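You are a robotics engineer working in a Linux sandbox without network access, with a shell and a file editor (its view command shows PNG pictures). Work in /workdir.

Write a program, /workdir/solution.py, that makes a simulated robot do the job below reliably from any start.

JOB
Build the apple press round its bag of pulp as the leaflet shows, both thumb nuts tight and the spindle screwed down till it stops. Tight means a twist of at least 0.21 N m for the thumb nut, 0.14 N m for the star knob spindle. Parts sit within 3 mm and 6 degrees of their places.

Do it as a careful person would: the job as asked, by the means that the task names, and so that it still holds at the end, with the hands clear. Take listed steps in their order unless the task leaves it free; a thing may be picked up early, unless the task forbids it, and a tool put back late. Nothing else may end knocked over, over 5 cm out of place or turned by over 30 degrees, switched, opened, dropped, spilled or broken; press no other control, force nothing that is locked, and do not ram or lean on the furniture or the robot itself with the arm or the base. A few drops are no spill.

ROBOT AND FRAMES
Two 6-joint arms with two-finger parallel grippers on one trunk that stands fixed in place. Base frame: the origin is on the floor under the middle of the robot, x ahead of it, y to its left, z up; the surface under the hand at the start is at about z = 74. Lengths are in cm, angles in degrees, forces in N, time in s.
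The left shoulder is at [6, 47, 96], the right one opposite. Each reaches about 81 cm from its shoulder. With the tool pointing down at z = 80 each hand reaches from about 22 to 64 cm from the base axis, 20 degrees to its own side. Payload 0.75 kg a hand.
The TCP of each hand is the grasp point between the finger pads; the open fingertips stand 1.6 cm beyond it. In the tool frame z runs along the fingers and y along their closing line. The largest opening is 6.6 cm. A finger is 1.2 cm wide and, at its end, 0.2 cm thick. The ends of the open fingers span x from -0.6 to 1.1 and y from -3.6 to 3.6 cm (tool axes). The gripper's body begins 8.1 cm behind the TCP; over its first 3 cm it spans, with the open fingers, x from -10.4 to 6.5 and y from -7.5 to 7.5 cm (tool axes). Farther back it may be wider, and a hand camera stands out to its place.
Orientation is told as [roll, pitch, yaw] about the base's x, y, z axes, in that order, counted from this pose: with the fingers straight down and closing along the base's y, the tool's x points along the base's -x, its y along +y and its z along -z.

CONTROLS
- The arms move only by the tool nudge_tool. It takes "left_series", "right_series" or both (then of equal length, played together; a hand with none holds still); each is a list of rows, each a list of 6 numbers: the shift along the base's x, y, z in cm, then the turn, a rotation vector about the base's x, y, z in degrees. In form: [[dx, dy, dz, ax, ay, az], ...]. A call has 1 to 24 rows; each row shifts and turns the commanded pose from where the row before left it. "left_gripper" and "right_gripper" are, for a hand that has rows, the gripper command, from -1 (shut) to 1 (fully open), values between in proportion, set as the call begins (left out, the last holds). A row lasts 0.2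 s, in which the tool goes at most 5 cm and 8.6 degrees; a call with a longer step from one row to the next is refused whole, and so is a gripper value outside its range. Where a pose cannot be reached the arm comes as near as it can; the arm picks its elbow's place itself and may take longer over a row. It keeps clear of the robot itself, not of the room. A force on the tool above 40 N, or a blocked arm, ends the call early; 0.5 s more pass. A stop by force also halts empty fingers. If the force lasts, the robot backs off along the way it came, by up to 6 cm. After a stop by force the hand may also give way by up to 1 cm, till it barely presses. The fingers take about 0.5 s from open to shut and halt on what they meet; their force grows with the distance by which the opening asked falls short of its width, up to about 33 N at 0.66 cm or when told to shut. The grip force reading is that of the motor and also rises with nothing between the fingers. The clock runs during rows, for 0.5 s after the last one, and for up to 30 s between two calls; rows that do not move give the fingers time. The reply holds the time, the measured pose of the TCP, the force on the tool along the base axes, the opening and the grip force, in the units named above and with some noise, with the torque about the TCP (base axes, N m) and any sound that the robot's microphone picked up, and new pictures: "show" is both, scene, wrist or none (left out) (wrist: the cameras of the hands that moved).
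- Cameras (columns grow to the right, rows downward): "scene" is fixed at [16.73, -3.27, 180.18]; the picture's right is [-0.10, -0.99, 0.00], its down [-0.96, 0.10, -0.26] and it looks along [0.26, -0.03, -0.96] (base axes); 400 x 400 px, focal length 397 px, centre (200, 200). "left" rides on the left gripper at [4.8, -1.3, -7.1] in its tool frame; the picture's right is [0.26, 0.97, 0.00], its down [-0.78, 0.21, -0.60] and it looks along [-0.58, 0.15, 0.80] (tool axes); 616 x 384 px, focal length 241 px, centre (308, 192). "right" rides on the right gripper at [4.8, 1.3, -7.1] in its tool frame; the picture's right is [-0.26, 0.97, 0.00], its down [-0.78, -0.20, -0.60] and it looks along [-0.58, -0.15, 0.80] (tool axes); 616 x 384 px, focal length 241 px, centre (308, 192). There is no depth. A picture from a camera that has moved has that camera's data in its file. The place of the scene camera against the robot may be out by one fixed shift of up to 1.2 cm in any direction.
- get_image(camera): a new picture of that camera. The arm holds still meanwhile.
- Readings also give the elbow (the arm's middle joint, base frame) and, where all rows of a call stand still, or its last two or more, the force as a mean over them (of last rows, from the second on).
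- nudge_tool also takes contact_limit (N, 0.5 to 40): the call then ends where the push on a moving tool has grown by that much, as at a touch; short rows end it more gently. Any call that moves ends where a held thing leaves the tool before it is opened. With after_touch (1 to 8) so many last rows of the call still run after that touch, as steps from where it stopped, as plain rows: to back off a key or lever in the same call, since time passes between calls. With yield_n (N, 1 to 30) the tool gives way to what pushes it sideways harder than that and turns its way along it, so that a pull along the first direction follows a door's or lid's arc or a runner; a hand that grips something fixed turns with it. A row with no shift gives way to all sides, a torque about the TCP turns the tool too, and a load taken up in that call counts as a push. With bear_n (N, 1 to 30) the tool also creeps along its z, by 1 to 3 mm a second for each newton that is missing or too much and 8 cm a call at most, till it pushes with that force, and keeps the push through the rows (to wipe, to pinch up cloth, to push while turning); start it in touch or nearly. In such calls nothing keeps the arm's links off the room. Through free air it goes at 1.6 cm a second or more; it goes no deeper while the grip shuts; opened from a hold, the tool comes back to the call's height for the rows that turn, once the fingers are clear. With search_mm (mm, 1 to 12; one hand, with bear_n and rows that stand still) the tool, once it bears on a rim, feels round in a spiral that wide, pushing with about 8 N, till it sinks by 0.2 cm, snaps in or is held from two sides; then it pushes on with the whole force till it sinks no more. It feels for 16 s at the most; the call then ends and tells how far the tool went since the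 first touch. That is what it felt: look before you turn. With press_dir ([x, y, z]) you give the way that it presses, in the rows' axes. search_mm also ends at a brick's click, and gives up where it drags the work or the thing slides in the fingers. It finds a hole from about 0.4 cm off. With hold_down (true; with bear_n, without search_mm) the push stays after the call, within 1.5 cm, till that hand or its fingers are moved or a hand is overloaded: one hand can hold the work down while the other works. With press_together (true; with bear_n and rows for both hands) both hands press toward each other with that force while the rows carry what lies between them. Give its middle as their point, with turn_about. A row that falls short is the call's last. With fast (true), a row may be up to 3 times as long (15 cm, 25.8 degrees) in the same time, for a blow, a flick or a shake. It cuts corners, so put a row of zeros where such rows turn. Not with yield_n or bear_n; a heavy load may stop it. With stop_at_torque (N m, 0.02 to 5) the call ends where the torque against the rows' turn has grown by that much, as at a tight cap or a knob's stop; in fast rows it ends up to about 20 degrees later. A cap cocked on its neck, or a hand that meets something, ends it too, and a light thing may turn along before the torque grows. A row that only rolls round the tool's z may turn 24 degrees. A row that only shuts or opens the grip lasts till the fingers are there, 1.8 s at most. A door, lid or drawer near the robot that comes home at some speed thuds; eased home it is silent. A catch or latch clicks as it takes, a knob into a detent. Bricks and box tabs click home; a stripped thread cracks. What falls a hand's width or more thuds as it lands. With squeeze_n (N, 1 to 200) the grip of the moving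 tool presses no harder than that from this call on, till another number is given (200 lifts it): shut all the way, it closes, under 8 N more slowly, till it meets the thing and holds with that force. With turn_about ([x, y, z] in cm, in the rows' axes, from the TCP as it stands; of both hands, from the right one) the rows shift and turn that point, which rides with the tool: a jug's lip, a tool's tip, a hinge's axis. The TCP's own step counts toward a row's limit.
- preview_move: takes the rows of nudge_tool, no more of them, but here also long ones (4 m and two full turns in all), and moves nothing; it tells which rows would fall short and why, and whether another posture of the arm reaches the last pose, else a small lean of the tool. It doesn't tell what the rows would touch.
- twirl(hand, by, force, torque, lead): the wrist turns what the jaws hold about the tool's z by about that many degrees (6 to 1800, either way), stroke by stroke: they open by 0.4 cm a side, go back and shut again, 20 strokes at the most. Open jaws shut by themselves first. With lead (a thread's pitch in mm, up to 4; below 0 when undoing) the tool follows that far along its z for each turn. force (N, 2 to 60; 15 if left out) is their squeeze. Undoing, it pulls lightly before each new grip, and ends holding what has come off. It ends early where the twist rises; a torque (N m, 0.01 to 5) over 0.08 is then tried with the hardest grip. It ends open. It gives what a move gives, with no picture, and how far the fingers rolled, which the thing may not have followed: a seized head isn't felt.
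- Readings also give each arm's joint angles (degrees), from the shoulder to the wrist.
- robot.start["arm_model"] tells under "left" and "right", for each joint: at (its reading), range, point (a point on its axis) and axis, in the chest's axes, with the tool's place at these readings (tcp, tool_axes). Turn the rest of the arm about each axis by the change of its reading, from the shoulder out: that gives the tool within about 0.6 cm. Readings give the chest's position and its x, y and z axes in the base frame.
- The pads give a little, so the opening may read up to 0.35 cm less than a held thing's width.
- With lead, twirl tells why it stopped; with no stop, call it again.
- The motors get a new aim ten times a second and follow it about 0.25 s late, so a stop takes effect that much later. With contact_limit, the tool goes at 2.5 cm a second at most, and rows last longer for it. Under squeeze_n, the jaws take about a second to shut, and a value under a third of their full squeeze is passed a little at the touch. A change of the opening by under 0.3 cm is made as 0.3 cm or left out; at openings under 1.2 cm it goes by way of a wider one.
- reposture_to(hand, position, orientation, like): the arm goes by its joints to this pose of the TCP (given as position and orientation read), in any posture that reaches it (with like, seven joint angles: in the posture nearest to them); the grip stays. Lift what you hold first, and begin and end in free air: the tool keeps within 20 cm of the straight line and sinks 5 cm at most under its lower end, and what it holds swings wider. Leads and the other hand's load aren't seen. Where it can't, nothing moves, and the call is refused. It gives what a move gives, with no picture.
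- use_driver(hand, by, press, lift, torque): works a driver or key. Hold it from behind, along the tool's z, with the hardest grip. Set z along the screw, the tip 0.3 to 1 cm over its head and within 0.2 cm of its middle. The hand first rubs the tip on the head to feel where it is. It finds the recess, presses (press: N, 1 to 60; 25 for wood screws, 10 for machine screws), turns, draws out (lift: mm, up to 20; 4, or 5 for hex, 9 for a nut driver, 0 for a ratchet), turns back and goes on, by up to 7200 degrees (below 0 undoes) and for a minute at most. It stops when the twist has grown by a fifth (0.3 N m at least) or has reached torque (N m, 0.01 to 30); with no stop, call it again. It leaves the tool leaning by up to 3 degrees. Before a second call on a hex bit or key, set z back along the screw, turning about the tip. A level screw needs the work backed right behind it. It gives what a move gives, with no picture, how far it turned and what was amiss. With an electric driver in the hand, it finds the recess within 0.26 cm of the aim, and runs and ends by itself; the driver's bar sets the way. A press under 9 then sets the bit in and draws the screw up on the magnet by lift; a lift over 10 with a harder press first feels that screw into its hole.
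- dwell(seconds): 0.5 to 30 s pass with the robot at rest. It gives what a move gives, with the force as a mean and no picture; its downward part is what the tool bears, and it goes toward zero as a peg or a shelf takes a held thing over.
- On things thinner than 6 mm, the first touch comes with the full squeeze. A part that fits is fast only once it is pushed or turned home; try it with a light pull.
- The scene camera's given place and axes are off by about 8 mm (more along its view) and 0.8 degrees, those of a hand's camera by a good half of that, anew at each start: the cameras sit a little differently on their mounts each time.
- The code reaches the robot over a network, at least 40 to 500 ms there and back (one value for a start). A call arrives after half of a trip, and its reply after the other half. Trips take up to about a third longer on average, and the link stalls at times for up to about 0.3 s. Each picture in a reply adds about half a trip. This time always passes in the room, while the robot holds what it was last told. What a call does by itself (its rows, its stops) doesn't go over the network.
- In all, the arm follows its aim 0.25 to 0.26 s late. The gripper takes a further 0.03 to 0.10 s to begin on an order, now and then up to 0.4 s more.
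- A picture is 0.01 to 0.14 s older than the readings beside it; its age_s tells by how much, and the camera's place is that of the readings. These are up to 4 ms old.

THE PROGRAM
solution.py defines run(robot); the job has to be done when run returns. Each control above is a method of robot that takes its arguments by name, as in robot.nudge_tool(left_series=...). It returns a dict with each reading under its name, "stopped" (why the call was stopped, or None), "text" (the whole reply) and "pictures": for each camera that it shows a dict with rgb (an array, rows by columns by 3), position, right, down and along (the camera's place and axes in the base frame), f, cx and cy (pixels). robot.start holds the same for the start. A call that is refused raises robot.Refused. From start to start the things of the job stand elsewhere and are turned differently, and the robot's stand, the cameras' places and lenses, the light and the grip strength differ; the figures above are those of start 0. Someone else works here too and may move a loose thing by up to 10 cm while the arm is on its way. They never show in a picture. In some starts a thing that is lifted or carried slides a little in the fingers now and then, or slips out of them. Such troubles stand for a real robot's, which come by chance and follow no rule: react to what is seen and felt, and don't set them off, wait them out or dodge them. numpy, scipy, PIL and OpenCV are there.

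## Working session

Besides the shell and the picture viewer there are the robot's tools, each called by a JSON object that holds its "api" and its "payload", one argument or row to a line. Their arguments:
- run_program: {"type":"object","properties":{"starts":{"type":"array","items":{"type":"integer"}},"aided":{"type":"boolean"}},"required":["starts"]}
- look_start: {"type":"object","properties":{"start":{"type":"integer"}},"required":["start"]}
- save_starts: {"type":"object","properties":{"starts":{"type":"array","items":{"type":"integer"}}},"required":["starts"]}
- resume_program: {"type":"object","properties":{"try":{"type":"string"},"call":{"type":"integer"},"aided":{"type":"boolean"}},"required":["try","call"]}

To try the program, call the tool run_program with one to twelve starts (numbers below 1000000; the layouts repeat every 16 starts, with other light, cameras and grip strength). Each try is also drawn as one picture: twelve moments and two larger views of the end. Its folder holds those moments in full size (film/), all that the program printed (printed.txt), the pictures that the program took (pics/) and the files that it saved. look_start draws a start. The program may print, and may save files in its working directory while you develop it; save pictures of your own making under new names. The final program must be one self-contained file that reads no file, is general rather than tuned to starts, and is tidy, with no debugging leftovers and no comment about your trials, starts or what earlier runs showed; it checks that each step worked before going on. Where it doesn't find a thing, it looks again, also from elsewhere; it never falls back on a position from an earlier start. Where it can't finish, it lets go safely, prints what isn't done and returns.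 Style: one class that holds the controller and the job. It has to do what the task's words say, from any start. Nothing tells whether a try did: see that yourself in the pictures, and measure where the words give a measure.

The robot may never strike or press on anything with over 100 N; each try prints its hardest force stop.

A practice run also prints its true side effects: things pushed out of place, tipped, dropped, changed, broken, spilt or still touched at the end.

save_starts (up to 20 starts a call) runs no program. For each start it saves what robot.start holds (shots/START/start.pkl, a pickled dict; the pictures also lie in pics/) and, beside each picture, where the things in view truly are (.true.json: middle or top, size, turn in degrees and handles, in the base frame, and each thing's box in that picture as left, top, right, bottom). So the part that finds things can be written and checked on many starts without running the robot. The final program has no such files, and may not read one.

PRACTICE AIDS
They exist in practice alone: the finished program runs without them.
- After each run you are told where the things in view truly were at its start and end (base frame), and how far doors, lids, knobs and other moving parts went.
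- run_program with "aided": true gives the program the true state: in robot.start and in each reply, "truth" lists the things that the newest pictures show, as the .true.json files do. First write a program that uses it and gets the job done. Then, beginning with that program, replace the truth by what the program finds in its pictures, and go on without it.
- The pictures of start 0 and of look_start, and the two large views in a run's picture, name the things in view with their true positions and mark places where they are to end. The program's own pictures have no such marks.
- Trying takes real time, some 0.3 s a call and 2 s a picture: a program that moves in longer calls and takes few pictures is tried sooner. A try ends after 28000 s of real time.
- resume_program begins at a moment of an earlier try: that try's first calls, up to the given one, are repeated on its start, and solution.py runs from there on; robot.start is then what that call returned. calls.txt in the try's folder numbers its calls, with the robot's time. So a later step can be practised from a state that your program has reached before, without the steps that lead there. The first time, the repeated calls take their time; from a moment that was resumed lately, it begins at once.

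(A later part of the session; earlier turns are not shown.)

View /workdir/v/m.png

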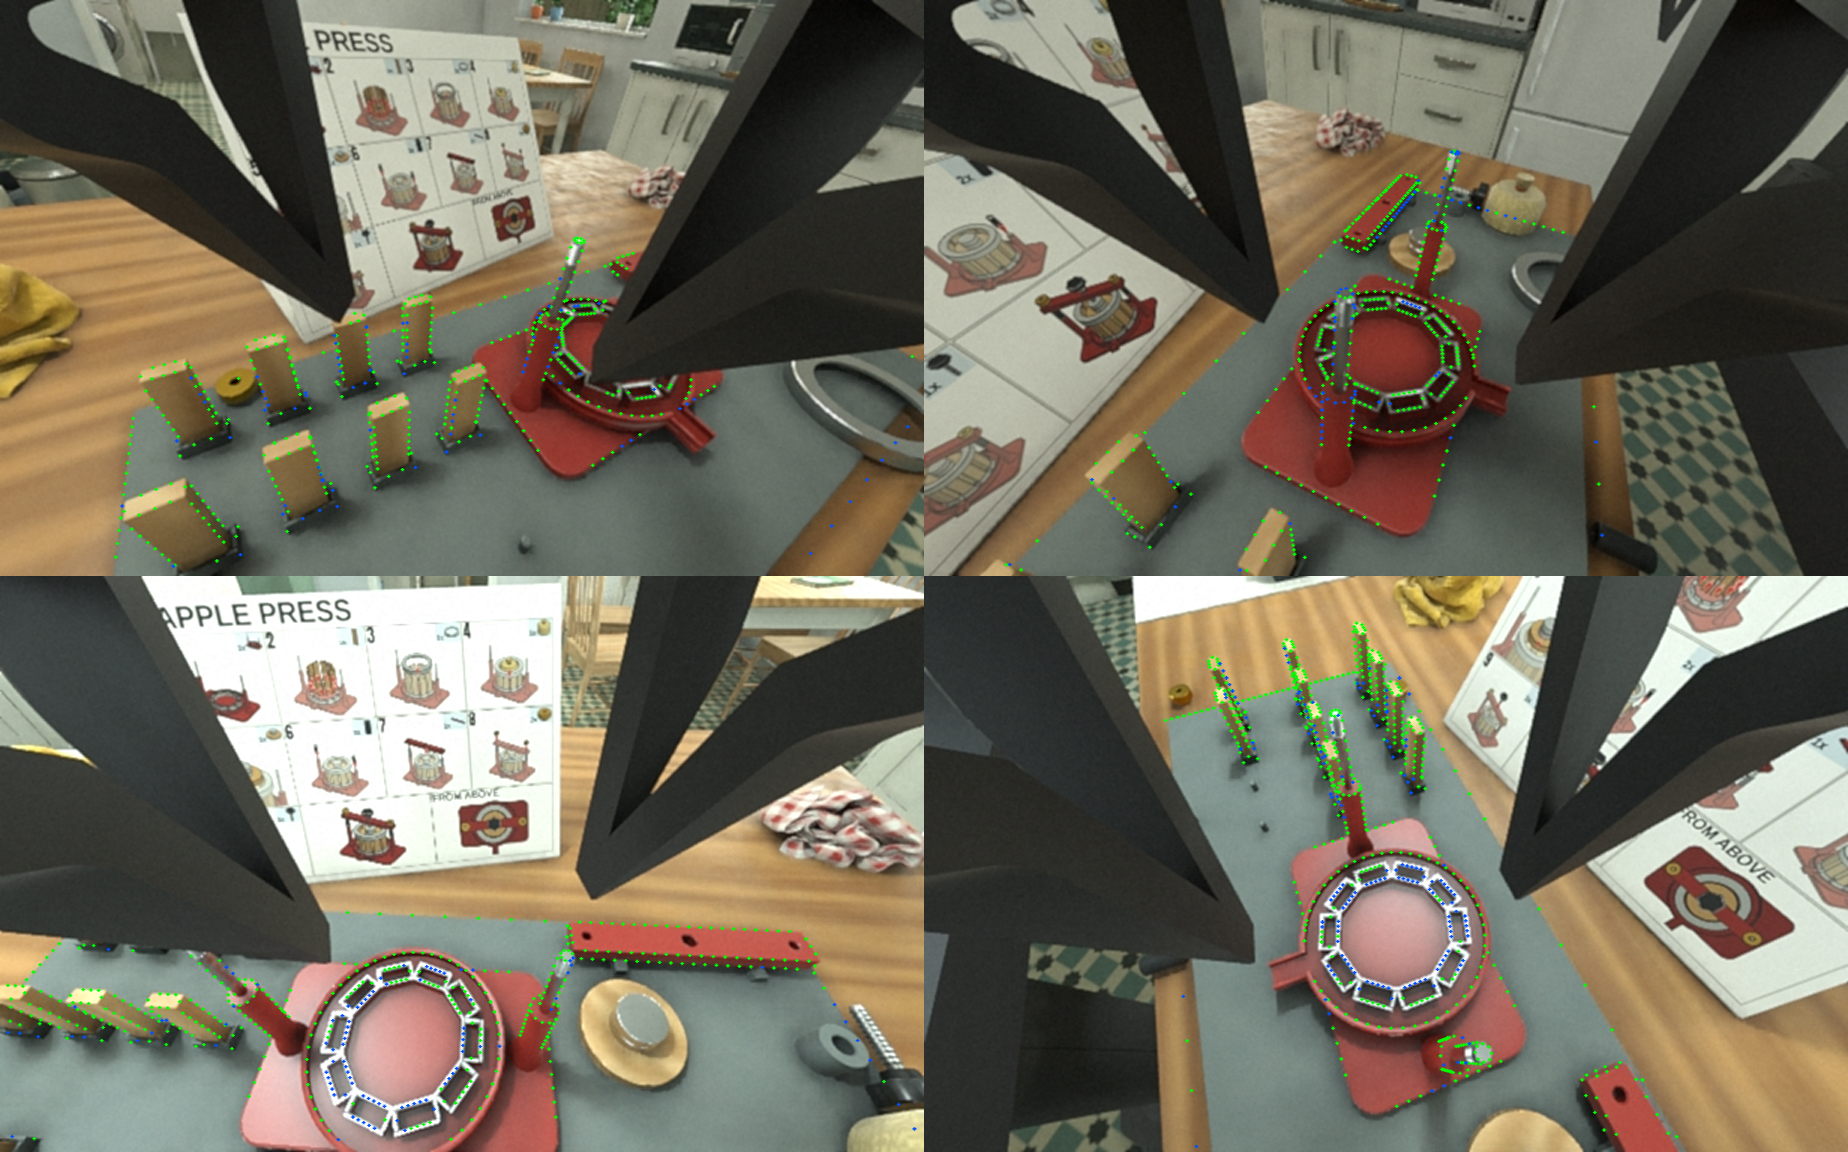

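```bash
cd /workdir && ls -la && cat kin.py && cat dev.py
```

```text
total 544
drwxr-xr-x  8 agent agent   4096 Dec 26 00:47 .
drwxr-xr-x 22 root  root    4096 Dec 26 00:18 ..
drwxr-xr-x  2 agent agent   4096 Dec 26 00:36 __pycache__
-rw-r--r--  1 agent agent   2230 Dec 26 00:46 ba.py
-rw-r--r--  1 agent agent   2034 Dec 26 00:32 cal1.py
-rw-r--r--  1 agent agent   1420 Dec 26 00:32 cal2.pkl
-rw-r--r--  1 agent agent   2832 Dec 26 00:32 cal2.py
-rw-r--r--  1 agent agent   2684 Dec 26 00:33 cal3.pkl
-rw-r--r--  1 agent agent   2686 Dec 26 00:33 cal3.py
-rw-r--r--  1 agent agent   4309 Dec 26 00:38 cal4.py
-rw-r--r--  1 agent agent 414170 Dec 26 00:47 cal5.pkl
-rw-r--r--  1 agent agent   5538 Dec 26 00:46 cal5.py
-rw-r--r--  1 agent agent    818 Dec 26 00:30 crop.py
-rw-r--r--  1 agent agent   2768 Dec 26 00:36 dev.py
-rw-r--r--  1 agent agent   5917 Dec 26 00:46 eng.py
-rw-r--r--  1 agent agent   1617 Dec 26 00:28 exp2.py
-rw-r--r--  1 agent agent    540 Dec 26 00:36 exp3.py
-rw-r--r--  1 agent agent   1086 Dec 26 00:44 exp4.py
-rw-r--r--  1 agent agent   1919 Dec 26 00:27 kin.py
-rw-r--r--  1 agent agent    663 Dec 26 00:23 mont.py
drwxr-xr-x  2 agent agent   4096 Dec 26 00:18 pics
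drwxr-xr-x  9 agent agent   4096 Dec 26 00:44 runs
drwxr-xr-x 18 agent agent   4096 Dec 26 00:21 shots
-rw-r--r--  1 agent agent   1196 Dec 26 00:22 show.py
-rw-r--r--  1 agent agent   1086 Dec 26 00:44 solution.py
drwxr-xr-x  3 agent agent   4096 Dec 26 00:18 start0
-rw-r--r--  1 agent agent    391 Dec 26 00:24 t1.py
-rw-r--r--  1 agent agent    422 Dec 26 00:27 t2.py
-rw-r--r--  1 agent agent    527 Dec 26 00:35 t3.py
-rw-r--r--  1 agent agent    256 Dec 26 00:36 t4.py
-rw-r--r--  1 agent agent   1376 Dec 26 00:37 t5.py
drwxr-xr-x  2 agent agent   4096 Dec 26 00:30 v
import numpy as np
from scipy.spatial.transform import Rotation as Ro
DOWN=np.diag([-1.,1,-1])
def rv(v): return Ro.from_rotvec(np.asarray(v,float),degrees=True).as_matrix()
def lg(R): return Ro.from_matrix(R).as_rotvec(degrees=True)
def Rx(a): return rv([a,0,0])
def Ry(a): return rv([0,a,0])
def Rz(a): return rv([0,0,a])
def T(R=np.eye(3),p=(0,0,0)):
    M=np.eye(4); M[:3,:3]=R; M[:3,3]=p; return M
def inv(M): return T(M[:3,:3].T,-M[:3,:3].T@M[:3,3])
def rpy(a): return Ro.from_euler('xyz',a,degrees=True).as_matrix()@DOWN
def torpy(R): return Ro.from_matrix(R@DOWN).as_euler('xyz',degrees=True)
def hand(az,tilt,roll=0): return Rz(az)@Ry(-tilt)@DOWN@Rz(roll)
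def pose(r,h): return T(rpy(r[h+'_orientation']),r[h+'_position'])
SG={'left':-1,'right':1}
L1=np.hypot(30,6);A1=np.degrees(np.arctan2(6,30));L2=30.;L3=20.
def shoulder(h): return np.array([6,-47.*SG[h],96])
def fk(h,q,frames=False):
    s=SG[h]
    M=T(Rz(s*q[0]),shoulder(h)); F=[M]
    M=M@T(Ry(q[1]));F.append(M)
    M=M@T(Ry(q[2]-90),[6,0,30]);F.append(M)
    M=M@T(Rx(s*q[3]),[20,0,0]);F.append(M)
    M=M@T(Ry(q[4]),[10,0,0]);F.append(M)
    M=M@T(Rx(s*q[5]),[7,0,0]);F.append(M)
    M=M@T(np.array([[0,0,1.],[0,1,0],[-1,0,0]]),[13,0,0])
    return (M,F) if frames else M
def joints(r,h): return np.array(r[h+'_joint angles'])[[0,1,3,4,5,6]]
def ik(h,M,flip=False):
    s=SG[h]
    w=M[:3,3]-L3*M[:3,2]-shoulder(h)
    d=np.linalg.norm(w)
    c=(d*d-L1*L1-L2*L2)/(2*L1*L2)
    if abs(c)>1: return None
    b=np.arccos(c)
    a=np.arctan2(np.hypot(w[0],w[1]),w[2])-np.arctan2(L2*np.sin(b),L1+L2*np.cos(b))
    yaw=np.degrees(np.arctan2(w[1],w[0])); q2=np.degrees(a)-A1; q3=np.degrees(b)+A1
    W=(Rz(yaw)@Ry(q2+q3-90)).T@M[:3,:3]@np.array([[0,0,1.],[0,1,0],[-1,0,0]]).T
    e=Ro.from_matrix(W).as_euler('XYX',degrees=True)
    if flip: e=np.array([(e[0]+360)%360-180,-e[1],(e[2]+360)%360-180])
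    return np.array([s*yaw,q2,q3,s*e[0],e[1],s*e[2]])
import pickle, numpy as np
from kin import *
np.set_printoptions(precision=2,suppress=True,linewidth=170)
def camT(c): return T(np.c_[c['right'],c['down'],c['along']],c['position'])
class Dev:
    def __init__(s,robot):
        s.r=robot; s.last=robot.start; s.log=[]; s.shots=[]
        s.cmd={h:pose(s.last,h) for h in SG}
        P=robot.start['pictures']
        s.mount={h:inv(pose(s.last,h))@camT(P[h]) for h in SG if h in P}
    def call(s,name,**kw):
        r=getattr(s.r,name)(**kw)
        if 'left_position' in r: s.last=r
        s.log.append((name,kw,{k:v for k,v in r.items() if k not in('pictures',)}))
        return r
    def rows(s,h,rows,g=None,**kw):
        kw[h+'_series']=[[float(x) for x in r] for r in rows]
        if g is not None: kw[h+'_gripper']=g
        return s.call('nudge_tool',**kw)
    def go(s,h,M,g=None,step=3,**kw):
        C=s.cmd[h]
        dp=M[:3,3]-C[:3,3]; w=lg(M[:3,:3]@C[:3,:3].T)
        n=int(max(np.linalg.norm(dp)/step,np.linalg.norm(w)/7))+1
        rows=[np.r_[dp,w]/n]*n+[np.zeros(6)]*2
        while rows:
            r=s.rows(h,rows[:24],g,**kw); rows=rows[24:]
        s.cmd[h]=M.copy()
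        P=pose(r,h)
        s.p('go',h,M[:3,3],'err',P[:3,3]-M[:3,3],lg(P[:3,:3]@M[:3,:3].T),'q',joints(r,h),'F',r[h+'_contact_force'],r['stopped'])
        return r
    def shot(s,cam,tag=''):
        r=s.call('get_image',camera=cam)
        c=dict(r['pictures'][cam]); c.update(cam=cam,tag=tag,state={k:v for k,v in s.last.items() if k not in('pictures','arm_model')},truth=r.get('truth'))
        s.shots.append(c); return c
    def view(s,h,target,az,tilt,dist,pix=(308,110),roll=0):
        R=hand(az,tilt,roll); X=s.mount[h]
        d=np.array([(pix[0]-308)/241,(pix[1]-192)/241,1]); d*=dist/np.linalg.norm(d)
        return T(R,np.array(target)-R@(X[:3,:3]@d+X[:3,3]))
    def save(s):
        pickle.dump(dict(log=s.log,shots=s.shots),open('log.pkl','wb'))
    def p(s,*a):
        with open('log.txt','a') as f: print(*a,file=f)
    def goq(s,h,M,g=None):
        q0=ik(h,s.cmd[h]); q1=ik(h,M)
        assert q1 is not None and q1[4]>12 and abs(q1[3])<165 and abs(q1[5])<170 and q1[1]<68, (h,q1)
        n=1
        while True:
            Ms=[fk(h,q0+(q1-q0)*k/n) for k in range(n+1)]
            rows=[np.r_[b[:3,3]-a[:3,3],lg(b[:3,:3]@a[:3,:3].T)] for a,b in zip(Ms,Ms[1:])]
            if max(max(np.linalg.norm(r[:3])/4,np.linalg.norm(r[3:])/7.5) for r in rows)<1: break
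            n+=1
        rows+=[np.zeros(6)]*2
        while rows:
            r=s.rows(h,rows[:24],g); rows=rows[24:]
        s.cmd[h]=M.copy(); P=pose(r,h)
        s.p('goq',h,M[:3,3],'err',P[:3,3]-M[:3,3],lg(P[:3,:3]@M[:3,:3].T),'q',joints(r,h),'F',r[h+'_contact_force'],r['stopped'],[k for k in r if 'reach' in k])
        return r
```

```bash
cd /workdir && cat eng.py && cat ba.py && cat cal5.py
```

```text
import numpy as np, cv2
from kin import *
from PIL import Image
def ap(M,P): return P@M[:3,:3].T+M[:3,3]
class Shape:
    def __init__(s):
        s.P=np.zeros((0,3)); s.D=np.zeros((0,3)); s.K=np.zeros(0,int); s.rounds=[]; s.boxes=[]; s.tubes=[]
    def add(s,P,D,k): s.P=np.r_[s.P,P]; s.D=np.r_[s.D,D]; s.K=np.r_[s.K,np.full(len(P),k)]
    def line(s,a,b,n,k=0):
        a=np.array(a,float);b=np.array(b,float); t=((np.arange(n)+1)/(n+1))[:,None]
        s.add(a+(b-a)*t,np.tile((b-a)/np.linalg.norm(b-a),(n,1)),k)
    def circle(s,c,r,n,k=0,a0=0,a1=360):
        a=np.radians(a0+(a1-a0)*(np.arange(n)+.5)/n); z=0*a
        s.add(np.c_[np.cos(a),np.sin(a),z]*r+c,np.c_[-np.sin(a),np.cos(a),z],k)
    def box(s,M,size,n=(4,4,4),bottom=True,edges=True):
        h=np.array(size)/2; s.boxes.append((M,h))
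        if not edges: return
        for ax in range(3):
            o=[i for i in range(3) if i!=ax]
            for u in(-1,1):
                for v in(-1,1):
                    a=np.zeros(3); a[o[0]]=u*h[o[0]]; a[o[1]]=v*h[o[1]]; b=a.copy(); a[ax]=-h[ax]; b[ax]=h[ax]
                    if ax<2 and a[2]<0 and not bottom: continue
                    s.line(ap(M,a),ap(M,b),n[ax])
    def tube(s,xy,r,z0,z1,ri=0): s.tubes.append((np.array(xy,float),r,ri,z0,z1))
    def side(s,xy,r,z0,z1,n,r1=None): s.rounds.append((np.array(xy,float),r,r if r1 is None else r1,z0,z1,n))
    def samples(s,eye):
        P=[s.P];D=[s.D];K=[s.K]
        for xy,r0,r1,z0,z1,n in s.rounds:
            e=eye[:2]-xy; d=np.linalg.norm(e); a=np.arctan2(e[1],e[0])
            b=np.arccos(np.clip((r0+(r1-r0)*(eye[2]-z0)/(z1-z0))/d,-1,1))
            for g in(a+b,a-b):
                u=np.array([np.cos(g),np.sin(g)]); A=np.r_[xy+r0*u,z0]; B=np.r_[xy+r1*u,z1]; t=((np.arange(n)+.5)/n)[:,None]
                P.append(A+(B-A)*t); D.append(np.tile((B-A)/np.linalg.norm(B-A),(n,1))); K.append(np.zeros(n,int))
        return np.vstack(P),np.vstack(D),np.concatenate(K)
    def hides(s,eye,P,eps=0.04):
        out=np.zeros(len(P),bool); d=P-eye
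        with np.errstate(all='ignore'):
            for M,h in s.boxes:
                o=(eye-M[:3,3])@M[:3,:3]; v=d@M[:3,:3]; a=(-(h-eps)-o)/v; b=((h-eps)-o)/v
                out|=np.maximum(np.minimum(a,b).max(1),0)<np.minimum(np.maximum(a,b).min(1),1)
            for xy,r,ri,z0,z1 in s.tubes:
                o=eye[:2]-xy; A=(d[:,:2]**2).sum(1); B=d[:,:2]@o
                def span(r):
                    q=np.sqrt(B*B-A*(o@o-r*r)); return (-B-q)/A,(-B+q)/A
                a=(z0+eps-eye[2])/d[:,2]; b=(z1-eps-eye[2])/d[:,2]; t0,t1=span(r-eps)
                t0=np.maximum(np.maximum(t0,np.minimum(a,b)),0); t1=np.minimum(np.minimum(t1,np.maximum(a,b)),1)
                hit=t0<t1
                if ri:
                    s0,s1=span(ri+eps); hit&=~((s0<t0)&(t1<s1))
                out|=hit
        return out
class Pic:
    def __init__(s,c,mask=None):
        s.c=c; s.rgb=c['rgb']; s.f=c['f']; s.cc=np.array([c['cx'],c['cy']])-.5
        s.T0=T(np.c_[c['right'],c['down'],c['along']],c['position'])
        u,_,v=np.linalg.svd(s.T0[:3,:3]); s.T0[:3,:3]=u@v
        s.T=s.T0.copy()
        im=cv2.GaussianBlur(s.rgb.astype(np.float32),(0,0),0.6)
        s.im=im
        s.steel=np.clip(((im[...,1]+im[...,2])/2+5)/(im[...,0]+5),0.4,0.95)*200
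        s.free=np.ones(s.rgb.shape[:2],bool) if mask is None else ~mask
    def proj(s,P,C=None):
        Q=ap(inv(s.T if C is None else C),P); return Q[...,:2]/Q[...,2:]*s.f+s.cc
    def ray(s,uv,C=None):
        C=s.T if C is None else C
        uv=np.asarray(uv,float); d=np.concatenate([(uv-s.cc)/s.f,np.ones(uv.shape[:-1]+(1,))],-1); return d@C[:3,:3].T
    def hit(s,uv,z):
        d=s.ray(uv); return s.T[:3,3]+d*((z-s.T[2,3])/d[...,2:])
    def ok(s,P,uv,m=3):
        H,W=s.free.shape; z=ap(inv(s.T),P)[:,2]
        g=(z>1)&(uv[:,0]>m)&(uv[:,0]<W-1-m)&(uv[:,1]>m)&(uv[:,1]<H-1-m)
        i=np.round(uv[g]).astype(int); g[g]=s.free[i[:,1],i[:,0]]; return g
    def normals(s,P,D):
        uv=s.proj(P); t=s.proj(P+D*0.01)-uv; t/=np.linalg.norm(t,axis=1,keepdims=True)+1e-12
        return uv,np.c_[-t[:,1],t[:,0]]
    def profile(s,uv,n,K,z,L):
        s.depth=z
        o=np.arange(-L-4,L+4.01,.5); t=np.c_[n[:,1],-n[:,0]]
        G=(uv[:,None]+o[None,:,None]*n[:,None]).astype(np.float32)
        def get(im): return sum(cv2.remap(im,G+(t*k)[:,None].astype(np.float32),None,cv2.INTER_LINEAR,borderMode=cv2.BORDER_REPLICATE) for k in(-1.2,0,1.2))/3
        p=get(s.im); S=np.linalg.norm(p[:,9:-7]-p[:,7:-9],axis=2)
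        if (K==1).any():
            q=get(s.steel); from scipy.ndimage import gaussian_filter1d as gf
            sg=np.clip(0.3*s.f/s.depth*2/2.6,2,6)
            for v in(2,3,4,5,6):
                m=(K==1)&(np.round(sg)==v)
                if m.any(): S[m]=-gf(q[m],v,axis=1,order=2)[:,8:-8]*v*v*2.5
        return o[8:-8],S
def peaks(o,S,thr=5,sig=None):
    c=S[:,1:-1]; pk=(c>S[:,:-2])&(c>=S[:,2:])&(c>thr)
    off=o[1:-1]+0.25*(S[:,:-2]-S[:,2:])/np.minimum(S[:,:-2]-2*c+S[:,2:],-1e-6)
    sc=np.where(pk,np.sqrt(np.maximum(c,0))*np.exp(-.5*(o[1:-1]/sig)**2),0); j=sc.argmax(1); i=np.arange(len(j))
    return off[i,j],sc[i,j]>0,c[i,j]
def draw(pic,uvs,box=None,sc=2,flip=True):
    im=pic.rgb
    H,W=im.shape[:2]
    im=cv2.resize(im,None,fx=sc,fy=sc,interpolation=cv2.INTER_CUBIC)
    for uv,col in uvs:
        for p in uv:
            if np.all(np.abs(p)<5000): cv2.circle(im,(int(((p[0]+.5)*sc-.5)*16),int(((p[1]+.5)*sc-.5)*16)),18,col,-1,cv2.LINE_AA,4)
    if flip and W>400: im=im[::-1,::-1]
    if box: im=im[int(box[1]*sc):int(box[3]*sc),int(box[0]*sc):int(box[2]*sc)]
    return np.ascontiguousarray(im)
def sheet(ims,cols,out):
    w=max(i.shape[1] for i in ims);h=max(i.shape[0] for i in ims)
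    M=np.zeros((h*((len(ims)+cols-1)//cols),w*cols,3),np.uint8)
    for k,i in enumerate(ims): M[k//cols*h:k//cols*h+i.shape[0],k%cols*w:k%cols*w+i.shape[1]]=i
    Image.fromarray(M).save(out)
from eng import *
def tw(C,x): return T(rv(x[3:])@C[:3,:3],C[:3,3]+x[:3])
def visible(p,s):
    P,D,K=s.samples(p.T[:3,3]); uv,n=p.normals(P,D); g=p.ok(P,uv); g[g]=~s.hides(p.T[:3,3],P[g]); return P,D,K,uv,n,g
def coarse(p,s,R=16):
    P,D,K,uv,n,g=visible(p,s); o,S=p.profile(uv[g],n[g],K[g],np.linalg.norm(P[g]-p.T[:3,3],axis=1),R*1.5)
    S=np.clip(S,0,25); sh=np.mgrid[-R:R+1,-R:R+1].reshape(2,-1).T
    j=np.round((sh@n[g].T-o[0])*2).astype(int); sc=S[np.arange(g.sum())[None],j].sum(1); b=sh[sc.argmax()]
    c=uv[g].mean(0); a0=p.ray(c+b); a1=p.ray(c); w=np.cross(a0,a1)/np.linalg.norm(a0)/np.linalg.norm(a1)
    p.T=tw(p.T,np.r_[0,0,0,np.degrees(w)])
def ba(pics,build,G,names,sigs,prior=(2,2,2,6,6,6),verbose=True):
    for sig in sigs:
        s=build(G); ds=[build({**G,k:G[k]+1e-3}) for k in names]
        N=6*len(pics)+len(names); H=np.zeros((N,N)); b=np.zeros(N); st=[]
        for i,p in enumerate(pics):
            P,D,K,uv,n,g=visible(p,s); P,K,uv,n=P[g],K[g],uv[g],n[g]
            o,S=p.profile(uv,n,K,np.linalg.norm(P-p.T[:3,3],axis=1),int(2.5*sig+1)); e,ok,c=peaks(o,S,5,sig*1.2)
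            w=ok*np.clip(c/25,0,1)/(1+(e/(.6*sig))**2)/.25
            J=np.zeros((len(P),N))
            for k in range(6): J[:,6*i+k]=((p.proj(P,tw(p.T,np.eye(6)[k]*1e-3))-uv)*n).sum(1)/1e-3
            for k,d in enumerate(ds): J[:,6*len(pics)+k]=((p.proj(d.samples(p.T[:3,3])[0][g])-uv)*n).sum(1)/1e-3
            H+=J.T@(J*w[:,None]); b+=J.T@(w*e)
            x=np.r_[p.T[:3,3]-p.T0[:3,3],lg(p.T[:3,:3]@p.T0[:3,:3].T)]; W=1/np.array(prior,float)**2
            H[6*i:6*i+6,6*i:6*i+6]+=np.diag(W); b[6*i:6*i+6]-=W*x
            p.fit=(uv,e,ok); p.info=H[6*i:6*i+6,6*i:6*i+6].copy(); st.append((len(P),round(float((ok&(abs(e)<.7)).mean()),2)))
        k=np.arange(6*len(pics),N); H[k,k]+=4
        x=np.linalg.solve(H,b)
        for i,p in enumerate(pics): p.T=tw(p.T,x[6*i:6*i+6])
        for k,nm in enumerate(names): G[nm]+=x[6*len(pics)+k]
    if verbose:
        sd=np.sqrt(np.diag(np.linalg.inv(H)))[6*len(pics):]
        print(st); print(' '.join(f'{k}={G[k]:.3f}({d:.3f})' for k,d in zip(names,sd)))
def overlay(p,**k):
    uv,e,ok=p.fit; g=ok&(abs(e)<.8); return draw(p,[(uv[g],(0,255,0)),(uv[~g],(0,80,255))],**k)
from ba import *
import pickle,sys
np.set_printoptions(precision=2,suppress=True,linewidth=170)
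def nominal(h):
    s=SG[h]; return T(Rz(14.8*s)@Ry(-36.64)@Rz(90),[4.8,1.265*s,-7.08])
FV=np.array([[-0.239,-0.018,1.509],[0.743,0.0,1.552],[0.089,0.193,-0.249],[1.741,0.618,-3.797],[0.942,0.579,-4.281],[-2.4,0.588,-4.574],[1.659,2.112,-2.962],[0.677,0.196,1.649],[-1.19,0.534,-3.901]])
def fingers(w,outline=False):
    s=Shape()
    for sg in(1,-1):
        W=(FV+[0,w/2,0])*[1,sg,1]
        for a,b,n in [(0,1,6),(0,5,24),(7,6,20)]+([] if outline else [(1,3,14),(2,4,12),(2,8,12)]): s.line(W[a],W[b],n)
    return s
def mount(c,w,h):
    p=Pic(c); p.T0=nominal(h); p.T=p.T0.copy(); p.im=np.sqrt(p.im)*16
    s=fingers(w,True); P,D,K,uv,n,g=visible(p,s); P,uv,n=P[g],uv[g],n[g]
    o,S=p.profile(uv,n,K[g],None,70); S=cv2.blur(np.clip(S,0,30),(5,1))
    J=np.array([((p.proj(P,tw(p.T,np.eye(6)[k]*1e-3))-uv)*n).sum(1)/1e-3 for k in range(3)])
    X=np.mgrid[-.9:.91:.05,-.9:.91:.05,-.9:.91:.05].reshape(3,-1).T
    j=np.clip(np.round((X@J-o[0])*2).astype(int),0,len(o)-1); x=X[S[np.arange(len(P))[None],j].sum(1).argmax()]
    p.T=tw(p.T,np.r_[x,0,0,0]); s=fingers(w)
    ba([p],lambda _:s,{},[],[3,3,2,2,1.5,1,1],prior=(.4,.4,.4,.35,.35,.35),verbose=False)
    return p.T,float((p.fit[2]&(abs(p.fit[1])<.7)).mean())
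def fmask(X,w):
    p=Pic(dict(rgb=np.zeros((384,616,3),np.uint8),f=240.9,cx=308,cy=192,right=X[:3,0],down=X[:3,1],along=X[:3,2],position=X[:3,3])); m=np.zeros((384,616),np.uint8)
    for sg in(1,-1):
        for piece in([[-.25,0,1.55],[.75,0,1.55],[.7,.2,1.65],[-2.6,.6,-5.2],[-2.6,2.5,-5.2],[1.8,.6,-3.8],[1.75,2.3,-3.5]],[[1.8,.6,-3.8],[1.75,2.3,-3.5],[3,.7,-4.9],[3,2.6,-4.9],[3.2,.7,-5.8],[3.2,2.6,-5.8],[-2.6,.6,-5.2],[-2.6,2.5,-5.2],[0,.6,-6],[0,2.6,-6]]):
            uv=p.proj((np.array(piece)+[0,w/2,0])*[1,sg,1]); cv2.fillConvexPoly(m,cv2.convexHull(np.round(uv).astype(np.int32)),1)
    return cv2.dilate(m,np.ones((7,7)))>0
G,TT=pickle.load(open('cal3.pkl','rb'))
G.update(bx=48,by=-8,yaw=0,ox=0,oy=0,stw=2.35,stt=.97,stz=83.35,x0=28.5,x1=61,y0=-46,y1=29.5,hx=1.5,hy=2.9,hz=76.1,zb=74.85)
def build(g):
    s=Shape(); B=T(p=[g['bx']+g['ox'],g['by']+g['oy'],0]); O=np.array([g['ox'],g['oy'],0])
    for k in range(10):
        M=B@T(Rz(90+36*k))@T(p=[g['rc'],0,g['zr']]); a,b=g['st'],g['sw']
        for p,q,n in(((a,-b),(a,b),5),((-a,-b),(-a,b),5),((-a,b),(a,b),1),((-a,-b),(a,-b),1)):
            s.line(ap(M,np.r_[p,0]),ap(M,np.r_[q,0]),n,1)
    for sg in(-1,1):
        xy=ap(B,np.array([0,sg*g['py'],0]))[:2]
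        s.side(xy,g['rp'],79,g['zp'],8); s.tube(xy,g['rp'],75,g['zp']); s.circle(np.r_[xy,g['zp']],g['rp'],12)
        s.side(xy,g['rr'],g['zp'],g['zt']-.2,8); s.tube(xy,g['rr'],75,g['zt']); s.circle(np.r_[xy,g['zt']],g['rr']*.8,8)
        s.line(ap(B,np.array([-g['px']+2,sg*g['pyy'],g['pz']])),ap(B,np.array([g['px']-2,sg*g['pyy'],g['pz']])),10)
        s.line(ap(B,np.array([sg*g['px'],-g['pyy']+2,g['pz']])),ap(B,np.array([sg*g['px'],g['pyy']-2,g['pz']])),16)
    s.circle([*B[:2,3],g['tz']],g['tr'],50,a0=-170,a1=170); s.tube(B[:2,3],g['tr'],75,g['tz']-.6)
    s.box(T(p=[*B[:2,3],75.2]),[2*g['px'],2*g['pyy'],.6],edges=False)
    for x,y in [(x,y) for x in(56.5,48) for y in(26,20.2,14.4,8.6)]+[(39.5,26),(39.5,20.2)]:
        s.box(T(p=O+[x,y,g['stz']-3.5]),[g['stt'],g['stw'],7],(1,3,7),bottom=False)
        s.box(T(p=O+[x,y,(g['hz']+74.85)/2]),[g['hx'],g['hy'],g['hz']-74.85],(1,2,1),bottom=False)
    s.box(T(p=O+[58.5,-34,g['bz']]),[3.2,22.6,1.6],(3,20,1))
    C=[O+[g[a],g[b],g['zb']] for a,b in(('x0','y0'),('x1','y0'),('x1','y1'),('x0','y1'))]
    for k in range(4): s.line(C[k],C[k-1],(20,20,20,40)[k] if k!=0 else 20)
    s.tube(O[:2]+[50.5,-27],4.2,74.9,76.2); s.tube(O[:2]+[50.5,-27],1.9,74.9,78.7)
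    return s
if __name__=='__main__':
    for s in range(16):
        d=pickle.load(open(f'shots/{s}/start.pkl','rb')); print([round(mount(d['pictures'][h],d[h+'_grip_width'],h)[1],2) for h in SG],end=' ')
    out={}
    for st,off in((0,0),(4,5)):
        L=pickle.load(open(f'runs/007_start{st}/log.pkl','rb')); G['ox']=G['oy']=off; pics=[]; s=build(G)
        for h in SG:
            sh=[c for c in L['shots'] if c['cam']==h]; Xs=[mount(c,6.6,h) for c in sh[:8]]
            D=np.array([np.r_[X[:3,3],lg(X[:3,:3]@nominal(h)[:3,:3].T),q] for X,q in Xs]); m=np.median(D,0); print('\n',h,m,D.std(0))
            X=T(rv(m[3:6])@nominal(h)[:3,:3],m[:3]); mk=fmask(X,6.6); corr=None
            for c in sh:
                p=Pic(c,mk); p.T0=p.T0@inv(nominal(h))@X; p.X=X; best=None
                for C in([corr] if corr is not None else [])+[T(rv([a,0,b])) for a in(0,) for b in(0,-4,4)]:
                    p.T=p.T0@inv(X)@C@X; coarse(p,s,20); ba([p],lambda _:s,{},[],[4,3,3,2,2,1.5,1,1],verbose=False); q=(p.fit[2]&(abs(p.fit[1])<.7)).mean()
                    if best is None or q>best[0]: best=(q,p.T)
                    if q>.62: break
                p.T=best[1]
                if best[0]>.55: corr=X@inv(p.T0)@p.T@inv(X); pics.append(p)
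                else: print('bad',round(best[0],2),end=' ')
        names='bx by rc st sw zr py rp zp rr zt tr tz px pyy pz stw stt x0 x1 y0 y1 hx hy hz zb'.split()
        if st==0:
            p=pics[0]
        ba(pics,build,G,names,[6,4,3,2,1.5,1,1,.7] if st==0 else [1,1,.7])
        out[st]=[dict(h=p.c['cam'],T=p.T,T0=p.T0,X=p.X,info=p.info,tag=p.c['tag'],state=p.c['state']) for p in pics]
        if st==0: sheet([overlay(pics[k],sc=1.5) for k in(0,20,45,60)],2,'v/m.png')
    pickle.dump((G,out),open('cal5.pkl','wb'))
```

View /workdir/start0/pics/000_scene.png

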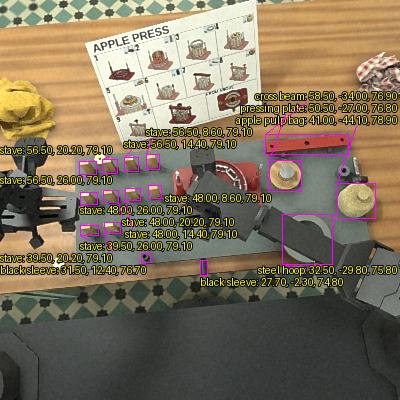

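```bash
cd /workdir && ls runs runs/00[1-6]*/ | head -80; ls runs/005*/pics | head -60; ls v; cat mont.py crop.py exp4.py
```

```text
runs:
002_start1
003_start0
004_start0
005_start0
006_start0
007_start0
007_start4

runs/002_start1/:
pics

runs/003_start0/:
calls.txt
film
film.png
log.pkl
pics
printed.txt
solution.py

runs/004_start0/:
calls.txt
film
film.png
log.pkl
pics
printed.txt
solution.py

runs/005_start0/:
calls.txt
film
film.png
log.pkl
log.txt
pics
printed.txt
solution.py

runs/006_start0/:
calls.txt
film
film.png
log.pkl
log.txt
pics
printed.txt
solution.py
000_left.json
000_left.png
000_right.json
000_right.png
000_scene.json
000_scene.png
005_right.json
005_right.png
006_left.json
006_left.png
008_right.json
008_right.png
009_left.json
009_left.png
012_right.json
012_right.png
013_left.json
013_left.png
015_right.json
015_right.png
016_left.json
016_left.png
018_right.json
018_right.png
020_left.json
020_left.png
022_right.json
022_right.png
023_left.json
023_left.png
028_left.json
028_left.png
031_left.json
031_left.png
033_left.json
033_left.png
036_left.json
036_left.png
038_left.json
038_left.png
042_left.json
042_left.png
044_left.json
044_left.png
045_scene.json
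045_scene.png
all_left.png
all_right.png
all_scene.png
m.png
m2.png
import sys,numpy as np
from PIL import Image, ImageDraw
# usage: mont.py out cols scale flip files...
out,cols,sc,flip=sys.argv[1],int(sys.argv[2]),float(sys.argv[3]),int(sys.argv[4])
ims=[]
for f in sys.argv[5:]:
    im=Image.open(f).convert('RGB')
    if flip and 'scene' not in f and 'film' not in f: im=im.rotate(180)
    im=im.resize((int(im.width*sc),int(im.height*sc)),Image.LANCZOS)
    ImageDraw.Draw(im).text((3,3),f.split('/')[-1],fill=(255,255,0))
    ims.append(im)
w=max(i.width for i in ims);h=max(i.height for i in ims)
M=Image.new('RGB',(w*cols,h*((len(ims)+cols-1)//cols)))
for k,i in enumerate(ims): M.paste(i,(k%cols*w,k//cols*h))
M.save(out)
import sys,numpy as np
from PIL import Image, ImageDraw
# crop.py out cols  file:x0,y0,x1,y1:scale ...   (coordinates in the picture turned by 180 deg for hand cameras)
out,cols=sys.argv[1],int(sys.argv[2]); ims=[]
for a in sys.argv[3:]:
    f,b,s=a.split(':'); b=tuple(map(int,b.split(','))); s=float(s)
    im=Image.open(f).convert('RGB')
    if 'scene' not in f and 'film' not in f and '/v/' not in f and not f.startswith('v/'): im=im.rotate(180)
    im=im.crop(b); ims.append(im.resize((int(im.width*s),int(im.height*s)),Image.BICUBIC))
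rows=[ims[i:i+cols] for i in range(0,len(ims),cols)]
M=Image.new('RGB',(max(sum(i.width for i in r) for r in rows),sum(max(i.height for i in r) for r in rows)))
y=0
for r in rows:
    x=0
    for i in r: M.paste(i,(x,y)); x+=i.width
    y+=max(i.height for i in r)
M.save(out)
import sys; sys.path.insert(0,'/workdir')
from dev import *
def run(robot):
    d=Dev(robot)
    off=np.array([0,0,0]) if abs(robot.start['left_position'][0]-34.23)<.1 else np.array([5,5,0])
    B=np.array([48,-8,79])+off; rng=np.random.default_rng(0)
    park={'left':T(hand(-20,10),[32,40,102]),'right':T(hand(20,10),[32,-40,102])}
    for h in SG: d.goq(h,park[h],g=1)
    for h in SG:
        n=0
        while n<26:
            tg=B+([0,rng.uniform(0,22),0] if h=='left' else [0,rng.uniform(-6,0),0])
            M=d.view(h,tg,SG[h]*40+rng.uniform(-70,70),rng.uniform(-10,45),rng.uniform(18,32),(308,rng.uniform(50,150)))
            q=ik(h,M)
            if q is None or q[2]<28 or q[1]>65 or q[4]<20 or abs(q[3])>100 or abs(q[5])>150 or M[2,3]<97 or M[0,3]<22 or M[0,3]>52+off[0]: continue
            n+=1; d.goq(h,M); d.shot(h,'k')
            if n%6==0:
                for v in([0,0,-1],[1,0,0],[0,1,0],[0,-1,0]):
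                    M=T(p=v)@M
                    if ik(h,M) is not None and ik(h,M)[2]>20: d.goq(h,M); d.shot(h,'small')
        d.goq(h,park[h])
    d.save()
```

```bash
cd /workdir && python mont.py v/m.png 3 1 1 runs/005_start0/pics/0{05_right,08_right,12_right,15_right,18_right,22_right,20_left,28_left,31_left,36_left,38_left,44_left}.png
```

```text
(no output)
```

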